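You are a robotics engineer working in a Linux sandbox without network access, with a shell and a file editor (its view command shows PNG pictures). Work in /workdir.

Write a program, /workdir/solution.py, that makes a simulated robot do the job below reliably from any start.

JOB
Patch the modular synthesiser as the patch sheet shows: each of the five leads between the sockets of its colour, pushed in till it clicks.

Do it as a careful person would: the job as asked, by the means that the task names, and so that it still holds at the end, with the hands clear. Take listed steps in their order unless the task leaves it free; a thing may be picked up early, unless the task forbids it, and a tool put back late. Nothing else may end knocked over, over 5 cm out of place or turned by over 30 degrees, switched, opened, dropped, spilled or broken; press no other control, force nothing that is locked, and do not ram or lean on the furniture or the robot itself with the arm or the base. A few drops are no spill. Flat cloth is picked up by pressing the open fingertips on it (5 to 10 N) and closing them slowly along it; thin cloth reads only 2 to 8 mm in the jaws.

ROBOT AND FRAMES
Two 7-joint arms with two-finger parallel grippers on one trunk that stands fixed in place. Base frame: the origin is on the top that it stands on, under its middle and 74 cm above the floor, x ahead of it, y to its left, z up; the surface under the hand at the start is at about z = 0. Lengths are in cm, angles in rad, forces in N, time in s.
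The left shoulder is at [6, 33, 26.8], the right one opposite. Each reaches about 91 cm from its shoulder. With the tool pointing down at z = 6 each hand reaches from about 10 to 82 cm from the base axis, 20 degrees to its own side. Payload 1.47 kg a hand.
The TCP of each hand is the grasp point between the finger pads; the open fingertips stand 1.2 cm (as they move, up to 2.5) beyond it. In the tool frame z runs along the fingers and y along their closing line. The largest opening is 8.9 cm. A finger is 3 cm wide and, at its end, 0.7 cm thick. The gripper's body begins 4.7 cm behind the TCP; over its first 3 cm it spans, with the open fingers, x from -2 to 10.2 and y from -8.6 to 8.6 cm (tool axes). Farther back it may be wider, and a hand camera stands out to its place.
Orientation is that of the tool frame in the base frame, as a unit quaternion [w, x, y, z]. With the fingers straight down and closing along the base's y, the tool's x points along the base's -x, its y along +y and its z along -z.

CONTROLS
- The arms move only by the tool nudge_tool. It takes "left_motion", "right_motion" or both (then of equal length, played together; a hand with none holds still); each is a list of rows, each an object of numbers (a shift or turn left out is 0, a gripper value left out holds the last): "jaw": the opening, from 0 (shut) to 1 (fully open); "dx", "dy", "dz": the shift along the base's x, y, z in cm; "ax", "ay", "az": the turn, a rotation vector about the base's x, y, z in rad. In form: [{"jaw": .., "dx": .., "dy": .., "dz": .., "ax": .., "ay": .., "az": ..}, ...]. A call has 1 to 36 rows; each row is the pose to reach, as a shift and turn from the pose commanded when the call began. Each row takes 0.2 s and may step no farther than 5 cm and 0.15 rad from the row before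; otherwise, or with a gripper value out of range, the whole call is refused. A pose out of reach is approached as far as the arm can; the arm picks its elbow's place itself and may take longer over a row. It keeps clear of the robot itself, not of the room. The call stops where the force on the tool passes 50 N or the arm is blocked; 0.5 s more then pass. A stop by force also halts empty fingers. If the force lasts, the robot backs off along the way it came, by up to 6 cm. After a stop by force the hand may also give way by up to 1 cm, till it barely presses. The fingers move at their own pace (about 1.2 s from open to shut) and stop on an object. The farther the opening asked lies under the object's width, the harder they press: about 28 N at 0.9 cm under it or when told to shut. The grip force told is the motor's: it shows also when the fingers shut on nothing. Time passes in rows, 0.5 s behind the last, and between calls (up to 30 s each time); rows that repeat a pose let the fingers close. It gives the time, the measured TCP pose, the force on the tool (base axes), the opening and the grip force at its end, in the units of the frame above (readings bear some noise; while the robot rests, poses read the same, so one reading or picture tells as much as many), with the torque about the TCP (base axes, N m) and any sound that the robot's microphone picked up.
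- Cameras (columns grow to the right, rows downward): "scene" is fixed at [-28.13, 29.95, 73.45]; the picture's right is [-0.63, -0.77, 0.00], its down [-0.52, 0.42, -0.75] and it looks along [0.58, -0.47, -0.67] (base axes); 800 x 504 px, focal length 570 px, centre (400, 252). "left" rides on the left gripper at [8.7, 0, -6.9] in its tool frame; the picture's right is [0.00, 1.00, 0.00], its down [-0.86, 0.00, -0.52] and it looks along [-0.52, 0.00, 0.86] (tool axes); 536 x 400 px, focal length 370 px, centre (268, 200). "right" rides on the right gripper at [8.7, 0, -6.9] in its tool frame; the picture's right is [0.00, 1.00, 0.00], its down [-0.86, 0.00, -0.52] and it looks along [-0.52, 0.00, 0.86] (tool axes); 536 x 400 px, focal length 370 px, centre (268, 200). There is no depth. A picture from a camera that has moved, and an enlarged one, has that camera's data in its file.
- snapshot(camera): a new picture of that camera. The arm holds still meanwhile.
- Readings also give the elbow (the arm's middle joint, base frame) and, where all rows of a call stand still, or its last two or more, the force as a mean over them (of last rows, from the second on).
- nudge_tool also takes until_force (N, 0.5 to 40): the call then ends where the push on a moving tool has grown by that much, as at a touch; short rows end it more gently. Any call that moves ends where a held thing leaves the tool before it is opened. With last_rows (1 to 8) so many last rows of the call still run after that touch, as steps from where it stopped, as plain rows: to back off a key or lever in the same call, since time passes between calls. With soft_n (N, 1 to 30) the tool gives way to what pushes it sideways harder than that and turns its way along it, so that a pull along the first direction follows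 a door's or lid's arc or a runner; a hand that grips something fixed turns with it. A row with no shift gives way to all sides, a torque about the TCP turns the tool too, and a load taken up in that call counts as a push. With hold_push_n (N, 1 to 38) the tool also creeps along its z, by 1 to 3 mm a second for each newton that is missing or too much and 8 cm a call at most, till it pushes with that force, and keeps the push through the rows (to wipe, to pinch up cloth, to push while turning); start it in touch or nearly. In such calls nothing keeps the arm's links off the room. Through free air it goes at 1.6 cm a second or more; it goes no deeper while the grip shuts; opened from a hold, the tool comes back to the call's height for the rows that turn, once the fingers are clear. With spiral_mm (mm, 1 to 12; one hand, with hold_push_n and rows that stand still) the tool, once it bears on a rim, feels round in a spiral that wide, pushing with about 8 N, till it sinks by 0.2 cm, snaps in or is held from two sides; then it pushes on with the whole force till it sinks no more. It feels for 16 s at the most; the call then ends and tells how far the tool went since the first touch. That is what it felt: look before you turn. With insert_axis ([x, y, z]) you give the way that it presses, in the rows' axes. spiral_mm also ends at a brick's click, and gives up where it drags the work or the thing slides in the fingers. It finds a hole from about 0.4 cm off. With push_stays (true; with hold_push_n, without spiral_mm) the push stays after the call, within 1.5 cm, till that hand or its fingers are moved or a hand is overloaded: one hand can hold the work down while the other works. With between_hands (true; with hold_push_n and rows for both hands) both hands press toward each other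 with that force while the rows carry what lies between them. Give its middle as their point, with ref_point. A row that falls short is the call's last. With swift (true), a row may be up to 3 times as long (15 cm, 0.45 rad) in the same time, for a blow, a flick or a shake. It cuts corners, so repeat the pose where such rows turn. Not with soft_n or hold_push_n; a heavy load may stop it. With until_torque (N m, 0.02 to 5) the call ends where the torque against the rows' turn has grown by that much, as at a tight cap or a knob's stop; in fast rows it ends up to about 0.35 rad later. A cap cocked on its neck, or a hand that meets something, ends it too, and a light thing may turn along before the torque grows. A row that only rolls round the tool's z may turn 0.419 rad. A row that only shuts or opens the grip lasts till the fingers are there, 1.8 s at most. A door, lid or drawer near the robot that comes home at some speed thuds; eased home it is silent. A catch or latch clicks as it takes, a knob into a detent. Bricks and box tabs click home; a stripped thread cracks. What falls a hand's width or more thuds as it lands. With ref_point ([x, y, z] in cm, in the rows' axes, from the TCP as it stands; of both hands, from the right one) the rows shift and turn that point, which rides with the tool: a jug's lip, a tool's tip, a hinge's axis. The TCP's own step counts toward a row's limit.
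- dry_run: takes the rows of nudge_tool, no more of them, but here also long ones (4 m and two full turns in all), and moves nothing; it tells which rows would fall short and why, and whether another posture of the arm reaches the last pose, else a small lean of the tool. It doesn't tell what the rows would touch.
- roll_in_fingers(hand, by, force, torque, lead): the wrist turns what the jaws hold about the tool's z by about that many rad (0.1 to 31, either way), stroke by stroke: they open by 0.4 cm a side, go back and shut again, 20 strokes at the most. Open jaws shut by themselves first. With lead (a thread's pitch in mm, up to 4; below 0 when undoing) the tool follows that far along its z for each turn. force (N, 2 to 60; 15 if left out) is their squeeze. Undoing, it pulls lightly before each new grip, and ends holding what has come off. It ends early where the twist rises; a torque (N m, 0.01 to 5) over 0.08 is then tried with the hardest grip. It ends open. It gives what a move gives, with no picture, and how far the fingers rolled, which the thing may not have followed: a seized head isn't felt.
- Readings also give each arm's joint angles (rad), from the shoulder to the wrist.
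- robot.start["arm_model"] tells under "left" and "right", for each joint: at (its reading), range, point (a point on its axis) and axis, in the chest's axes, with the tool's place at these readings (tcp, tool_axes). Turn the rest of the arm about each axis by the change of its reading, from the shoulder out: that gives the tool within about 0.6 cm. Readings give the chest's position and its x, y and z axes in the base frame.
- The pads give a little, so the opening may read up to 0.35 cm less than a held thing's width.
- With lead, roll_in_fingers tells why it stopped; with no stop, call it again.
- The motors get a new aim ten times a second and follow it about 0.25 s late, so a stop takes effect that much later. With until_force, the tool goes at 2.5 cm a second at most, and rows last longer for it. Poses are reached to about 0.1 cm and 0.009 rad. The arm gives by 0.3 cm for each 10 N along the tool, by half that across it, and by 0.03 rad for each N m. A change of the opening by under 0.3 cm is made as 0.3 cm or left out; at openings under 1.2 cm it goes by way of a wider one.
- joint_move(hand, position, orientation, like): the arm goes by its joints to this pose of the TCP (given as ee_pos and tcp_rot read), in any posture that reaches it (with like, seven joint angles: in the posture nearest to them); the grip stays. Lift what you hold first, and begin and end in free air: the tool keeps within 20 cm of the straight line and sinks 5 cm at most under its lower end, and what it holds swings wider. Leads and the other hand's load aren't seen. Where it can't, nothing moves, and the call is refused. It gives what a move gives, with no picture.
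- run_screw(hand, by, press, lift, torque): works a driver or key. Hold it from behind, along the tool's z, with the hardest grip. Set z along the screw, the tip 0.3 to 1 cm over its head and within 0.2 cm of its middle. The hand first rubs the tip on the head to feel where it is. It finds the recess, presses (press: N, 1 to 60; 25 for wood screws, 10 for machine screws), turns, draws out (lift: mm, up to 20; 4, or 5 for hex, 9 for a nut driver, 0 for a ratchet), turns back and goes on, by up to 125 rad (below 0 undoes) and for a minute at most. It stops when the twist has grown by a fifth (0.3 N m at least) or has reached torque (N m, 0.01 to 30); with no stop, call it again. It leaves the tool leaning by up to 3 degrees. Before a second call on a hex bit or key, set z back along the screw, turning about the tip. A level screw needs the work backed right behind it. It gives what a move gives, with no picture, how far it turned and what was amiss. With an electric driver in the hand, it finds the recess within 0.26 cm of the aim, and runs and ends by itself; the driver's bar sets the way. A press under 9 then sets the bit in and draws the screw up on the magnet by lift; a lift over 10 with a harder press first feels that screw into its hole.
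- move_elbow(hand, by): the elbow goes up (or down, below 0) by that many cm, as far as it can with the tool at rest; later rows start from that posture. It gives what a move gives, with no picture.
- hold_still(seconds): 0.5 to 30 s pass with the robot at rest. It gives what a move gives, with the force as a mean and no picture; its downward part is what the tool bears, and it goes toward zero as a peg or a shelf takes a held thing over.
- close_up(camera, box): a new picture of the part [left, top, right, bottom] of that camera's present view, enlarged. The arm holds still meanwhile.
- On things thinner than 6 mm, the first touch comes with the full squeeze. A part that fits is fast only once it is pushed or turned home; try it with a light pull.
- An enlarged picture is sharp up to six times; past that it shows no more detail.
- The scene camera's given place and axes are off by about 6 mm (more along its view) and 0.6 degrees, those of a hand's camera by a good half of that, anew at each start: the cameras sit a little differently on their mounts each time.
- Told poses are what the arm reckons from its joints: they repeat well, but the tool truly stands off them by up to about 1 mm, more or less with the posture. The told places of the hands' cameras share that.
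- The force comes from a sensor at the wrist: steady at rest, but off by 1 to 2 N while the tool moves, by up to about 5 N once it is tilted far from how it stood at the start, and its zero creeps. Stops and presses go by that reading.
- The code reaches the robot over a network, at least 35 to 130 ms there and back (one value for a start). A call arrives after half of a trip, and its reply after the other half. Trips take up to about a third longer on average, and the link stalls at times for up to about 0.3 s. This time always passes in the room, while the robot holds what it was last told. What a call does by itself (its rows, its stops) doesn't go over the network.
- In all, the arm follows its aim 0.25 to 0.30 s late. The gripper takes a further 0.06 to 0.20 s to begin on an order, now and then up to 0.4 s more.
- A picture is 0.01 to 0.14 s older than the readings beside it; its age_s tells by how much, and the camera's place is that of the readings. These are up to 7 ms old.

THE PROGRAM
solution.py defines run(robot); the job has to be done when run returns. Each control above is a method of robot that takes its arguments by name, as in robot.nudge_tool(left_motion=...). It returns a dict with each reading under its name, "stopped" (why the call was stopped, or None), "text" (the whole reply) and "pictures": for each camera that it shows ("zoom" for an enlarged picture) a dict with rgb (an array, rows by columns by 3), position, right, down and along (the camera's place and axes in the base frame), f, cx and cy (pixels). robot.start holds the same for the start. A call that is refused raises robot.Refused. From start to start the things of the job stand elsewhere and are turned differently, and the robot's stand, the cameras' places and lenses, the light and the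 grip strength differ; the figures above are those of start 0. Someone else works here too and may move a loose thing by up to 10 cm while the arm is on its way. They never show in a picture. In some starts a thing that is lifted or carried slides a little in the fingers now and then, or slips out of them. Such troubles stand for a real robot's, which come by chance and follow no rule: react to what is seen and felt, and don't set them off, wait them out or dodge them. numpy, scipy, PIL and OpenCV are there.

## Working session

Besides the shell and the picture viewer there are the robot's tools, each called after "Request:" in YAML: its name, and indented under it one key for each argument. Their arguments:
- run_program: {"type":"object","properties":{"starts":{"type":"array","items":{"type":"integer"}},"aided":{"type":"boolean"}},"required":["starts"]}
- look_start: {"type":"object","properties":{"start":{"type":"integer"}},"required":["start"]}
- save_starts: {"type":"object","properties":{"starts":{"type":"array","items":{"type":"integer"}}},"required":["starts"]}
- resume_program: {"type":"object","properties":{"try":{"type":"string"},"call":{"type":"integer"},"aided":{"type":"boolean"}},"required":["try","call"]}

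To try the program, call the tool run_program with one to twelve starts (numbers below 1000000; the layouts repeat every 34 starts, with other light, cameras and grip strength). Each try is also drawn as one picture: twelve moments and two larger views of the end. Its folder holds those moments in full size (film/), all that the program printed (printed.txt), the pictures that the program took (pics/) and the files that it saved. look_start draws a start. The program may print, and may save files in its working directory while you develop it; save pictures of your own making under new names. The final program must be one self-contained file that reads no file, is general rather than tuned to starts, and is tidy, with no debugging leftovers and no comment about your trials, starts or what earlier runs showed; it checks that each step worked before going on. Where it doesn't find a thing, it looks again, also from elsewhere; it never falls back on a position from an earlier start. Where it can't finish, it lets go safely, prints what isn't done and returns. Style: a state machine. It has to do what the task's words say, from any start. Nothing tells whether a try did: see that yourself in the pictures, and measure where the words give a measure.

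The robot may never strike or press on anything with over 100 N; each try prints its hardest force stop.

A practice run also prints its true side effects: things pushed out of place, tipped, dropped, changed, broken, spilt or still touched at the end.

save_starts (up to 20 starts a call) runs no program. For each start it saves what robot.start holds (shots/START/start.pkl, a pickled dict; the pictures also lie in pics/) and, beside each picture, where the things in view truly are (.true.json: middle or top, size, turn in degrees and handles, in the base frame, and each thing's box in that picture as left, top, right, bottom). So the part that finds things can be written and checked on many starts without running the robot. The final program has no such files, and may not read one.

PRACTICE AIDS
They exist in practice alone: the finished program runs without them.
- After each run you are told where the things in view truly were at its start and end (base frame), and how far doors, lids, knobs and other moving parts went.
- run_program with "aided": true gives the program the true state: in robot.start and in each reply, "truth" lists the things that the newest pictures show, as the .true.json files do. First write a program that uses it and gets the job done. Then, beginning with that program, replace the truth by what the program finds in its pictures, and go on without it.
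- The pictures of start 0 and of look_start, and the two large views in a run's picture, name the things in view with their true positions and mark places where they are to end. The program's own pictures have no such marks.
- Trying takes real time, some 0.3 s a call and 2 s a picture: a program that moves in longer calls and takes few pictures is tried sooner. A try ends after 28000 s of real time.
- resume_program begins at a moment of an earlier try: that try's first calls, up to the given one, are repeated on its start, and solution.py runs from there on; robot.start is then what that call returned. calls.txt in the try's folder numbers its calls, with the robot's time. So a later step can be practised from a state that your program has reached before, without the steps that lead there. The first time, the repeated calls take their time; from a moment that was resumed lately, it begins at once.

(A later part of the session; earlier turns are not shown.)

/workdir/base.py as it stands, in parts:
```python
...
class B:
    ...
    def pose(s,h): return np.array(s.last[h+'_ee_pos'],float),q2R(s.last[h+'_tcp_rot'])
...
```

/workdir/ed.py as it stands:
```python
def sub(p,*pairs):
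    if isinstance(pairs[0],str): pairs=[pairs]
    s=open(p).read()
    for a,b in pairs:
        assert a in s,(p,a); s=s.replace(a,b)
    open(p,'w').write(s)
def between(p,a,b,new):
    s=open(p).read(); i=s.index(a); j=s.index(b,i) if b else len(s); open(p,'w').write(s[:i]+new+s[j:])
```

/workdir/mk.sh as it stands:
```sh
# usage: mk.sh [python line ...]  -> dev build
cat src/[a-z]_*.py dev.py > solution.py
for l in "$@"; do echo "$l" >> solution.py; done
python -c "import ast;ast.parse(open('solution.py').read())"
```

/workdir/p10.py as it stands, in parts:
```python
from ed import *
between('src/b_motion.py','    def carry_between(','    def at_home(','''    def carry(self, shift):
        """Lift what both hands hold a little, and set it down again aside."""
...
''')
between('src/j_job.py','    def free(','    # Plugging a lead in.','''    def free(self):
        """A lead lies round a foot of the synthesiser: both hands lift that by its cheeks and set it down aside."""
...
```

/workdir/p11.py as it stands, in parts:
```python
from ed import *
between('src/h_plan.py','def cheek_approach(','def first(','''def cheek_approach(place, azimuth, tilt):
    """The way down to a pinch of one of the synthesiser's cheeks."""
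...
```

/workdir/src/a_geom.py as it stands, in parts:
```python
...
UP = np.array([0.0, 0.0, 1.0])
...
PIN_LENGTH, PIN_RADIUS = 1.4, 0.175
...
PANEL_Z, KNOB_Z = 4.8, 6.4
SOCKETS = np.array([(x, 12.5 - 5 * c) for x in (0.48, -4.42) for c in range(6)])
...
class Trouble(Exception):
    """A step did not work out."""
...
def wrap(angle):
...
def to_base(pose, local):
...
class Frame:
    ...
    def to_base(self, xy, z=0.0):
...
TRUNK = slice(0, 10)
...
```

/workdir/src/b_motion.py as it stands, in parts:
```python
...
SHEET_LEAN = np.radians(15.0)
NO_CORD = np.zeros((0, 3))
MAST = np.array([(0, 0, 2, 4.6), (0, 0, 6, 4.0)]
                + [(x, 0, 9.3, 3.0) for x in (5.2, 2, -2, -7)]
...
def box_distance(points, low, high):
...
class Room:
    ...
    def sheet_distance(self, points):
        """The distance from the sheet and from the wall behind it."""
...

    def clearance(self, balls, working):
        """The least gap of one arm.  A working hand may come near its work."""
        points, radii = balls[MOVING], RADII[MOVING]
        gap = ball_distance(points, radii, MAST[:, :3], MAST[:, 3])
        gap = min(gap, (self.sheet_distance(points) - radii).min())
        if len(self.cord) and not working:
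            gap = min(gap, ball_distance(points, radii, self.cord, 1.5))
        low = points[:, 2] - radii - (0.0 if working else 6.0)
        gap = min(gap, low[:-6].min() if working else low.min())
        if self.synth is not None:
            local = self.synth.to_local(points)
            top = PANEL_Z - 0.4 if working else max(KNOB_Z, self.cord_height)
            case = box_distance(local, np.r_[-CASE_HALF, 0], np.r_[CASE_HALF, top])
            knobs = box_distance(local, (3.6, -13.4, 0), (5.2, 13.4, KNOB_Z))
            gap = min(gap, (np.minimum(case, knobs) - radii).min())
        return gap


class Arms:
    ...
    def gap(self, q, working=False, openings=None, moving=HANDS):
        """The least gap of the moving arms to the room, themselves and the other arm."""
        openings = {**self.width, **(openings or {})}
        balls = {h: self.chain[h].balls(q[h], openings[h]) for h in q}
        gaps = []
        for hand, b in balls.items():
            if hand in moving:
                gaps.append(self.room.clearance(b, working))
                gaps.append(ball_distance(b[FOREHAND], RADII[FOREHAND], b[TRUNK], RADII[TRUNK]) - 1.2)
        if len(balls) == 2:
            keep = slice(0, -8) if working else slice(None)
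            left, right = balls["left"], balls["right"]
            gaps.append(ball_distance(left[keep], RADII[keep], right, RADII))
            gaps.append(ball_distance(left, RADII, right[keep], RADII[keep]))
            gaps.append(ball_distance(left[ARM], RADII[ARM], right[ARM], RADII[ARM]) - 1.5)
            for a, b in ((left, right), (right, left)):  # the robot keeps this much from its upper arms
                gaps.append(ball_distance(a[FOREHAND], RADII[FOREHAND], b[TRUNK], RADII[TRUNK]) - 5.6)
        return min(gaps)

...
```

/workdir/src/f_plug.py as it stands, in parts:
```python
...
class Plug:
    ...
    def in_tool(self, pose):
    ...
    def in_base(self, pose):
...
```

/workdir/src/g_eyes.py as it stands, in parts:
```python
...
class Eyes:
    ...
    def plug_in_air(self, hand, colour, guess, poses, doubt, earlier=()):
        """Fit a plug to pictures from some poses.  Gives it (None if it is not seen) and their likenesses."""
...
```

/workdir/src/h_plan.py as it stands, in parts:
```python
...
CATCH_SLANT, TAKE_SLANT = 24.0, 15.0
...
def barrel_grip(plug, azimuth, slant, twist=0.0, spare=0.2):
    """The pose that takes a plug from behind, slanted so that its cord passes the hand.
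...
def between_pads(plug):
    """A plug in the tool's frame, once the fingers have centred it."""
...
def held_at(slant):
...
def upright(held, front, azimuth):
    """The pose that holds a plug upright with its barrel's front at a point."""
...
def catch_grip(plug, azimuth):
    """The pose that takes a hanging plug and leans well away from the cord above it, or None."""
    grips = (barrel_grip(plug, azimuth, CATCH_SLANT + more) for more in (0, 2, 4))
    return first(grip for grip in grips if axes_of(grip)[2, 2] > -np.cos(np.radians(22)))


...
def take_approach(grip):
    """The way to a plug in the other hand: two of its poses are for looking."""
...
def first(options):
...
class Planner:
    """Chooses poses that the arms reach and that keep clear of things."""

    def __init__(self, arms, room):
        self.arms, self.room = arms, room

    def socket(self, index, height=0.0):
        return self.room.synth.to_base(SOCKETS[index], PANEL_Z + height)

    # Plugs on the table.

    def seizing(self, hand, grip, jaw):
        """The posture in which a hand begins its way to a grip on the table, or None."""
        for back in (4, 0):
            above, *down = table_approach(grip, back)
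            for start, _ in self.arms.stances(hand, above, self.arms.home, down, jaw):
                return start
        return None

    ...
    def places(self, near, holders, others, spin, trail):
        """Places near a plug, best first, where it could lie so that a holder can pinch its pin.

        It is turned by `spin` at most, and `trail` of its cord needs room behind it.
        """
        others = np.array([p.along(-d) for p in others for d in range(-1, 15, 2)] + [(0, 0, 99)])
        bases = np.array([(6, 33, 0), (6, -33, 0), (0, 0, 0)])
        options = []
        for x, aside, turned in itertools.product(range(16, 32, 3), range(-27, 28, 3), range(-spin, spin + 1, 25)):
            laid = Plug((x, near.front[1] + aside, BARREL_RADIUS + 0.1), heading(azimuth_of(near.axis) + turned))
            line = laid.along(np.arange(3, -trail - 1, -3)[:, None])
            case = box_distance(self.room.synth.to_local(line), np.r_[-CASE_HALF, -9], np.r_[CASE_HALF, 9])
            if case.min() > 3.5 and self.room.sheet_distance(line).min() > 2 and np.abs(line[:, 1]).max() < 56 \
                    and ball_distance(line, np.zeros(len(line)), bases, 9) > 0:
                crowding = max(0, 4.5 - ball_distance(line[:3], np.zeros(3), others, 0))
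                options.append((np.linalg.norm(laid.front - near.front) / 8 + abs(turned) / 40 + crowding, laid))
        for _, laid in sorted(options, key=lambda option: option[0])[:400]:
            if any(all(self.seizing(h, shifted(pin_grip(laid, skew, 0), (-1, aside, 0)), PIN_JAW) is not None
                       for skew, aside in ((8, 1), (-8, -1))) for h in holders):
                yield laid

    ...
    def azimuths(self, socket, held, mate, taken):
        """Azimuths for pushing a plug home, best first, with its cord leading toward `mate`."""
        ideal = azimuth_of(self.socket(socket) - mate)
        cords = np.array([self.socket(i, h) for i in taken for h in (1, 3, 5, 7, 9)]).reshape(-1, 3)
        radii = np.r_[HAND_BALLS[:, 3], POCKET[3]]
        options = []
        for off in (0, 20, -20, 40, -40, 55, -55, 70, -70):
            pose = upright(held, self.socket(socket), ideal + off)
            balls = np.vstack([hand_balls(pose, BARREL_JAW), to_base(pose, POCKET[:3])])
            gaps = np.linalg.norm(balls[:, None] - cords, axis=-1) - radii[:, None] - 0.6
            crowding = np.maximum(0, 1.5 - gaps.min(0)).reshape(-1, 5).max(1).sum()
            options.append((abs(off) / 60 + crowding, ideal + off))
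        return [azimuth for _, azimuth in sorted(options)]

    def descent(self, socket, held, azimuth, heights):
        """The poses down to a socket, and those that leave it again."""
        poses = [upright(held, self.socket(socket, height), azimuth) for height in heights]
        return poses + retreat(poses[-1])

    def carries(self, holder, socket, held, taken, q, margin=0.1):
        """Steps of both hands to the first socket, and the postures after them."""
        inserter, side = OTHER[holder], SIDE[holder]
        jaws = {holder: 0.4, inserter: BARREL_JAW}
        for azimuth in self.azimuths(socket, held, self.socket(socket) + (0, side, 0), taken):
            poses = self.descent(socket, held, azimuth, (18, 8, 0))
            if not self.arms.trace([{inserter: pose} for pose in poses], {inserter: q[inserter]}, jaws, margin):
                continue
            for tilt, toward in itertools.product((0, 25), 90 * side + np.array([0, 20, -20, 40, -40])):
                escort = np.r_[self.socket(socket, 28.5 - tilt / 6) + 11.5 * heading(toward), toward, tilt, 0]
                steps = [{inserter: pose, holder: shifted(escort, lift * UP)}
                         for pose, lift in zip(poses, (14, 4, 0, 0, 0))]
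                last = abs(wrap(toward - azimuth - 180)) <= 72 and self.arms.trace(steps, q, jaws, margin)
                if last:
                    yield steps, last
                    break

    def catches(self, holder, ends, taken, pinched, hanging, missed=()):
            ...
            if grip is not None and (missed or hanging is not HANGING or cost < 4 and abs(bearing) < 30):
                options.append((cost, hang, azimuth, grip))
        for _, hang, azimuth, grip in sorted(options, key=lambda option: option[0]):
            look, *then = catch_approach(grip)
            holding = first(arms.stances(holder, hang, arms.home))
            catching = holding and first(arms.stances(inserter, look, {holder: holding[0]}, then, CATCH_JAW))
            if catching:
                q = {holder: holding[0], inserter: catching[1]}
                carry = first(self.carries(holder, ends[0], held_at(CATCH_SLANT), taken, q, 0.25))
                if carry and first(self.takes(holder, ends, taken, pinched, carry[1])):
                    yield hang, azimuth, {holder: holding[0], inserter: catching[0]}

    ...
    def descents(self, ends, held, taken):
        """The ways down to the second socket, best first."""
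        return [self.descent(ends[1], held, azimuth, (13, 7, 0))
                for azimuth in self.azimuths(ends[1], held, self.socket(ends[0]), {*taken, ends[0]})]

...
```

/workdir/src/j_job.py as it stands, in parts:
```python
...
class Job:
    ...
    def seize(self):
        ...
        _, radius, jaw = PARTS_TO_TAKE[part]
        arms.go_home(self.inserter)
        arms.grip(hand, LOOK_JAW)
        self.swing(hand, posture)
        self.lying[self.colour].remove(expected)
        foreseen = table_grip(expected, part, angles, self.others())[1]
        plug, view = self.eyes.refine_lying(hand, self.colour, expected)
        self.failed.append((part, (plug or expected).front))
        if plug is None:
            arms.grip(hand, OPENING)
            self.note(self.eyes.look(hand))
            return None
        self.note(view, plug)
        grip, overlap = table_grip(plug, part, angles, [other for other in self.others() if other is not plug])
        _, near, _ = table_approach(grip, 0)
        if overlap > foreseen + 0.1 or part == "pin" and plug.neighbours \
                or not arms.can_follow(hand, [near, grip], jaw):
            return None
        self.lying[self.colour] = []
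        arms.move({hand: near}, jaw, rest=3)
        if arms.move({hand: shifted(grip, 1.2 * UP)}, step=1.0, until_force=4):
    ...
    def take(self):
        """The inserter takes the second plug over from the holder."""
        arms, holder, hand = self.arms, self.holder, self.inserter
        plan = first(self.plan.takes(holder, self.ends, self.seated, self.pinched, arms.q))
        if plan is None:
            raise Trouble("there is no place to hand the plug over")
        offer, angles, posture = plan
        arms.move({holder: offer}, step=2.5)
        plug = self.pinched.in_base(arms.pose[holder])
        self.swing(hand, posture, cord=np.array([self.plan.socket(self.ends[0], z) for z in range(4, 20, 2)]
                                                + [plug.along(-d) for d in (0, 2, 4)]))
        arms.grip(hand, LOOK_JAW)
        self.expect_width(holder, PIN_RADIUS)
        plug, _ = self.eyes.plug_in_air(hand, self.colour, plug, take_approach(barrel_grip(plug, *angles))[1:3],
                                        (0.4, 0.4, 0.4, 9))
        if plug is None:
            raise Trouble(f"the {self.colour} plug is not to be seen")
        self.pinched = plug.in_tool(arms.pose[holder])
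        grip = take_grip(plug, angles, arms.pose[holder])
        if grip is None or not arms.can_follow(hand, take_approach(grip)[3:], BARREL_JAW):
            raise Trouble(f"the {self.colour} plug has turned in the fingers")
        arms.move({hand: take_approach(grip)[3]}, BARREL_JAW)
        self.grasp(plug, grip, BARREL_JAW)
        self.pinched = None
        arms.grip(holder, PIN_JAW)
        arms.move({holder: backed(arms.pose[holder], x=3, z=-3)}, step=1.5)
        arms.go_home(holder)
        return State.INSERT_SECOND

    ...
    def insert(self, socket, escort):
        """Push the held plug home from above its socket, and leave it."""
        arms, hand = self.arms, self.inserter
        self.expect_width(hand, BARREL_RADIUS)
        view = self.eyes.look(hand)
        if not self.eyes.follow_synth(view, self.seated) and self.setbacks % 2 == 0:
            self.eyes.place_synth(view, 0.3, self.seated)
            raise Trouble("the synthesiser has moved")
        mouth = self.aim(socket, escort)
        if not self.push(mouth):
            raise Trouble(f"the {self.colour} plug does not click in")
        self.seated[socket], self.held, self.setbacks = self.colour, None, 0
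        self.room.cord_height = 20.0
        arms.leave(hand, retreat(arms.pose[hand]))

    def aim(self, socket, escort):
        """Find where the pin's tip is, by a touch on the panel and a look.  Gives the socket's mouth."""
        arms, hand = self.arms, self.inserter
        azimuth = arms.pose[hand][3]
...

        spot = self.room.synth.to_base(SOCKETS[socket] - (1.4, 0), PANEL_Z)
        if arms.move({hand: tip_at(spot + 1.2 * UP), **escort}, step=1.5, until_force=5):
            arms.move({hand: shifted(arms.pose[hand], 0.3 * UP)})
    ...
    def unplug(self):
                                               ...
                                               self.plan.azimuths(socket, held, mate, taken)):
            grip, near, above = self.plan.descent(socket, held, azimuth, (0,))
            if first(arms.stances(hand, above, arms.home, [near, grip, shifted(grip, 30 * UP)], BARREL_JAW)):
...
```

```bash
cd /workdir && grep -n "sheet_distance" src/*.py && cat > p13.py <<'EOF'
from ed import *
sub('src/b_motion.py',
('''NO_CORD = np.zeros((0, 3))
''','''# Boxes round what stands on either side of the work place, reckoned from the sheet's middle in y.
NEIGHBOURS = (((-20, -200, 0), (60, -57, 12)), ((27, -200, 0), (60, -56, 31)), ((-20, 58, 0), (60, 200, 3)))
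NO_CORD = np.zeros((0, 3))
'''),
('''    def clearance(self''','''    def furniture_distance(self, points):
        """The distance from all that stands round the work place."""
        middle = self.sheet or self.synth
        boxes = [box_distance(points - middle.origin * (0, 1, 0), *box) for box in NEIGHBOURS if middle]
        return np.min([self.sheet_distance(points)] + boxes, 0)

    def clearance(self'''),
("gap = min(gap, (self.sheet_distance(points) - radii).min())","gap = min(gap, (self.furniture_distance(points) - radii).min())"),
("RADII[TRUNK]) - 5.6)","RADII[TRUNK]) - 6.4)"))
sub('src/h_plan.py',
("self.room.sheet_distance(line).min() > 2","self.room.furniture_distance(line).min() > 2"),
("for more in (0, 2, 4))","for more in (0, 2, 4, 6, 8))"),("np.radians(22)))","np.radians(26.5)))"),
("        self.arms, self.room = arms, room\n","        self.arms, self.room = arms, room\n        self.tried = []  # the sockets that a hand has gone to, with its azimuths\n"),
('''    # Plugs on the table.
''','''    def spot(self, socket):
        """The bare place before a socket at which a pin feels for the panel."""
        return self.room.synth.to_base(SOCKETS[socket] - (1.4, 0), PANEL_Z)

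    # Plugs on the table.
'''),
("            options.append((abs(off) / 60 + crowding, ideal + off))",
'''            repeats = sum(i == socket and abs(wrap(azimuth - ideal - off)) < 10 for i, azimuth in self.tried)
            options.append((abs(off) / 60 + crowding + repeats / 2, ideal + off))'''),
('''        """The poses down to a socket, and those that leave it again."""
        poses = [upright(held, self.socket(socket, height), azimuth) for height in heights]
''','''        """The poses down to the panel and into a socket, and those that leave it again."""
        fronts = [self.socket(socket, height) for height in heights] \\
            + [self.spot(socket) + PIN_LENGTH * UP, self.socket(socket)]
        poses = [upright(held, front, azimuth) for front in fronts]
'''),
("(18, 8, 0))","(18, 8))"),("(14, 4, 0, 0, 0))","(14, 4, 0, 0, 0, 0))"),("(13, 7, 0))","(13, 7))"),
("held_at(CATCH_SLANT), taken, q, 0.25)","between_pads(hanging.in_base(hang).in_tool(grip)), taken, q, 0.25)"),
("                carry = first(self.carries(holder, ends[0], between_pads(hanging.in_base(hang).in_tool(grip)), taken, q, 0.25))",
"                carry = first(self.carries(holder, ends[0], hanging.in_base(hang).in_tool(grip), taken, q, 0.25))"))
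sub('src/j_job.py',
("        spot = self.room.synth.to_base(SOCKETS[socket] - (1.4, 0), PANEL_Z)\n","        spot = self.plan.spot(socket)\n"),
("        mouth = self.aim(socket, escort)\n","        self.plan.tried.append((socket, arms.pose[hand][3]))\n        mouth = self.aim(socket, escort)\n"),
("grip, near, above = self.plan.descent(socket, held, azimuth, (0,))","_, grip, near, above = self.plan.descent(socket, held, azimuth, ())"),
('''        if plug is None:
            raise Trouble(f"the {self.colour} plug does not hang still")
''','''        if plug is None:
            if not self.setbacks:
                self.missed.pop()
            raise Trouble(f"the {self.colour} plug does not hang still")
'''),
('''        plug, _ = self.eyes.plug_in_air(hand, self.colour, plug, take_approach(barrel_grip(plug, *angles))[1:3],
                                        (0.4, 0.4, 0.4, 9))
        if plug is None:
            raise Trouble(f"the {self.colour} plug is not to be seen")
''','''        seen, _ = self.eyes.plug_in_air(hand, self.colour, plug, take_approach(barrel_grip(plug, *angles))[1:3],
                                        (0.4, 0.4, 0.4, 9))
        if seen is None and not self.setbacks:
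            raise Trouble(f"the {self.colour} plug is not to be seen")
        plug = seen or plug
'''))
EOF
python p13.py; sed -n '/^class Frame/,/^def hand_balls/p' src/a_geom.py | head -30; cat all15.sh; (time bash all15.sh) 2>&1 | cut -c1-200
```

```text
src/b_motion.py:45:            hidden |= self.sheet_distance(points) <= 0
src/b_motion.py:48:    def sheet_distance(self, points):
src/b_motion.py:62:        gap = min(gap, (self.sheet_distance(points) - radii).min())
src/h_plan.py:220:            if case.min() > 3.5 and self.room.sheet_distance(line).min() > 2 and np.abs(line[:, 1]).max() < 56 \
src/h_plan.py:272:            if gap > SNAG_GAP and self.room.sheet_distance(berth.to_base(1.3 * FEET, 5)).min() > 1:
class Frame:
    """The place and turn of a thing that stands on the table."""

    def __init__(self, x, y, yaw):
        self.origin, self.yaw = np.array([x, y, 0.0]), yaw
        self.axes = turn([0, 0, np.radians(yaw)])

    def to_base(self, xy, z=0.0):
        return self.origin + np.asarray(xy) @ self.axes[:, :2].T + z * UP

    def to_local(self, points):
        return (np.asarray(points) - self.origin) @ self.axes


# --------------------------------------------------------------- kinematics

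# Balls that cover an arm when it stands straight up: the number of joints
# that carry the ball, its place from the shoulder, and its radius.
ARM_BALLS = np.array([
    (0, 0, 0, -24, 5.2), (0, 0, 0, -19, 5.0), (0, 0, 0, -14, 5.0), (0, 0, 0, -9, 5.2),
    (1, 0, -2, -2, 6.2), (2, 0, 6.5, 0, 5.8), (2, 0, 6, 7, 5.8), (2, 0, 2, 11, 6.0),
    (2, 0, 0, 17, 5.5), (3, 1, 0, 23, 6.0),
    (3, 5.2, 4, 29.3, 5.5), (3, 5.2, -4, 29.3, 5.5), (4, 1, 0, 35, 6.5), (4, -2.5, 0, 42, 5.2),
    (5, -2.5, 0, 49, 4.8), (5, -2.5, 0, 56, 5.8),
    (5, -2.5, 2.5, 63.6, 4.8), (5, -2.5, -2.5, 63.6, 4.8),
    (6, -10.1, 0, 64, 5.0), (6, -10.1, 0, 69.5, 4.6)])
# Balls that cover the hand: place in the tool frame, radius, share of the opening.
HAND_BALLS = np.array([
    (0, 0, -14, 4.3, 0), (0, 0, -10, 4.0, 0), (0, 2.6, -7, 2.4, 0), (0, -2.6, -7, 2.4, 0),
    (-3.8, 0, -10.2, 2.2, 0), (6.2, 0, -10.2, 1.4, 0), (9.0, 0, -7.3, 2.3, 0),
export OMP_NUM_THREADS=1 OPENBLAS_NUM_THREADS=1; python t15.py "range(0,34,2)" > tmp/o0 & python t15.py "range(1,34,2)" > tmp/o1; wait; sort -n tmp/o0 tmp/o1
Still running in the background as job /tmp/bash_jobs.1000/0715a34deb1a (pid 11995).
```

```bash
tail -40 /tmp/bash_jobs.1000/0715a34deb1a/stdout | cut -c1-200
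```

```text
    (-3.8, 0, -10.2, 2.2, 0), (6.2, 0, -10.2, 1.4, 0), (9.0, 0, -7.3, 2.3, 0),
export OMP_NUM_THREADS=1 OPENBLAS_NUM_THREADS=1; python t15.py "range(0,34,2)" > tmp/o0 & python t15.py "range(1,34,2)" > tmp/o1; wait; sort -n tmp/o0 tmp/o1
  FREE (array([ 0. , -4.2,  0. ]), np.float64(4.4)) 2  *wL0/-38^ wL0/-8 *gR0/-25 gR *yL0/-38 yR *rR0/-25^ rL-9/0 *bL0/-25 bL | 727s 380c gap 0.1 cpu 57
  FREE (array([ 0. , -4.2,  0. ]), np.float64(4.7))11  wL0/-8 *gR-12/-38 gR yR rR *bL0/-25 bR | 615s 329c gap 0.5 cpu 21
  FREE (array([-1.3 , -2.25,  0.  ]), np.float64(4.6))31  wL9/-8 *gR^ gL yL *rR0/-25^ rR *bL0/-52 bR | 661s 340c gap 0.1 cpu 52
  FREE (array([0. , 2.6, 0. ]), np.float64(5.0))25  wL *gR0/-38^ gR yL9/0 *rR0/-25 rR *bL0/-25 bL | 622s 322c gap 0.1 cpu 29
  FREE (array([0. , 2.6, 0. ]), np.float64(5.1))32  *wL0/-25 wL gR0/-8 yR *rR0/-38 rR *bL0/37 bR | 622s 329c gap 0.5 cpu 23
  FREE (array([0. , 4.2, 0. ]), np.float64(4.0)) 4  *wL0/-38 wL *gR0/-25 gR *yL0/-38^ yL *rR rL *bL0/-25 bL0/-8 | 682s 357c gap 0.1 cpu 41
  FREE (array([0. , 4.2, 0. ]), np.float64(5.1))24  *wL0/-38 wL *gR0/37^ gL *yR yR rR bR | 661s 345c gap 0.2 cpu 50
  FREE (array([1.3 , 2.25, 0.  ]), np.float64(3.9))12  wL16/-8 *gR0/-38 gR yL rR9/0 *bL0/-25^ bR | 632s 323c gap 0.1 cpu 74
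 0  wL *gR0/-38 gR yR9/0 rR bR | 584s 310c gap 0.4 cpu 45
 1  wL gR yR *rR0/-38 rR *bL0/-38 bR | 605s 313c gap 0.3 cpu 17
 3  *gR0/-38 gR yR9/-8 *rR0/-38^ rL-9/0 *bL0/-25^ bR | 589s 299c gap 0.1 cpu 70
 5  *wL0/-38 wL0/-8 *gR0/-38 gR yL *rR0/-25 rR bL0/-8 | 614s 319c gap 0.1 cpu 27
 6  wL *gR0/-25 gR yL rR bR | 571s 299c gap 0.1 cpu 37
 7  *wL0/-38 wL *gR0/25^ gL yR rR bR | 635s 332c gap -0.2 cpu 43
 8  wL0/-8 *gR0/-38 gR yL *rR0/-38^ rR-9/-8 bL0/-8 | 615s 322c gap 0.1 cpu 34
 9  wL yL rR *bL0/-38 bR | 469s 243c gap 0.2 cpu 13
10  wL0/-8 *gR0/-38 gR yR *rR180/37 rR bR16/0 | 597s 316c gap 0.5 cpu 39
13  *wL0/-25 wL *gR0/-38 gR yR9/-8 *rR0/-25 rR *bL0/37^ bR | 678s 359c gap 0.2 cpu 63
14  *wL0/-25 wL gR *rR0/-25 rR bL9/0 | 490s 255c gap 0.1 cpu 26
15  *wL0/-25 wL *gR0/-25 *gR0/-38 gR yL *rR0/-25 rR *bL0/-38 bL0/-8 | 632s 331c gap 0.1 cpu 32
16  *wL0/-25 wL gR *yL0/-38 yL *rR0/-25 rR *bL0/-25 bL0/-8 | 620s 326c gap 0.1 cpu 34
17  *wL0/-25 wL *gR0/-25 gR yR rR *bL0/-38 bL | 619s 324c gap 0.2 cpu 34
18  wL gR0/-8 *gR180/25 gR yL *rR0/-25 rR *bL0/-38 bR | 621s 326c gap 0.1 cpu 28
19  wL *gR0/-52 gR *yL0/-38^ yR rL *bL^ *bR bR | 700s 356c gap 0.2 cpu 106
20  wL gR yR *bL bR | 481s 252c gap 0.2 cpu 44
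21  wL gR0/-8 yL rR *bL0/-38 bR | 575s 299c gap 0.1 cpu 19
22  *wL0/-38 wL *gR0/-38 gR yL rR0/-8 bR9/0 | 597s 310c gap 0.1 cpu 33
23  wL9/-8 *gR0/-38 gR yR *rR0/-38 rR *bL0/-38 bR | 634s 330c gap 0.3 cpu 23
26  *wL0/-38 wL *gR0/-38 gR yL rR bR | 596s 312c gap 0.1 cpu 50
27  wL *gR0/-38 gR yL0/-8 rR *bL0/-38 bL | 582s 306c gap 0.1 cpu 21
28  *wL0/-38 wL16/0 *gR0/-38 gR yR rR0/-8 bR | 607s 320c gap 0.3 cpu 45
29  *wL0/-38 wL *gR180/25 gR *yL0/-38 yL0/-8 *rR0/-25 rR *bL0/-25 bL | 643s 339c gap 0.2 cpu 31
30  wL gR0/-8 yR *rR0/-38 rR *bL180/37 bL0/-8 | 605s 313c gap 0.1 cpu 20
33  *wL0/-25 wL yL rR bL | 476s 250c gap 0.1 cpu 24

real	11m20.439s
user	20m33.675s
sys	0m0.613s
```

```bash
cd /workdir && cp -r src src_bak5 && bash mk.sh "LIMIT=3000" "MAXTROUBLE=6"
```

```text
(no output)
```

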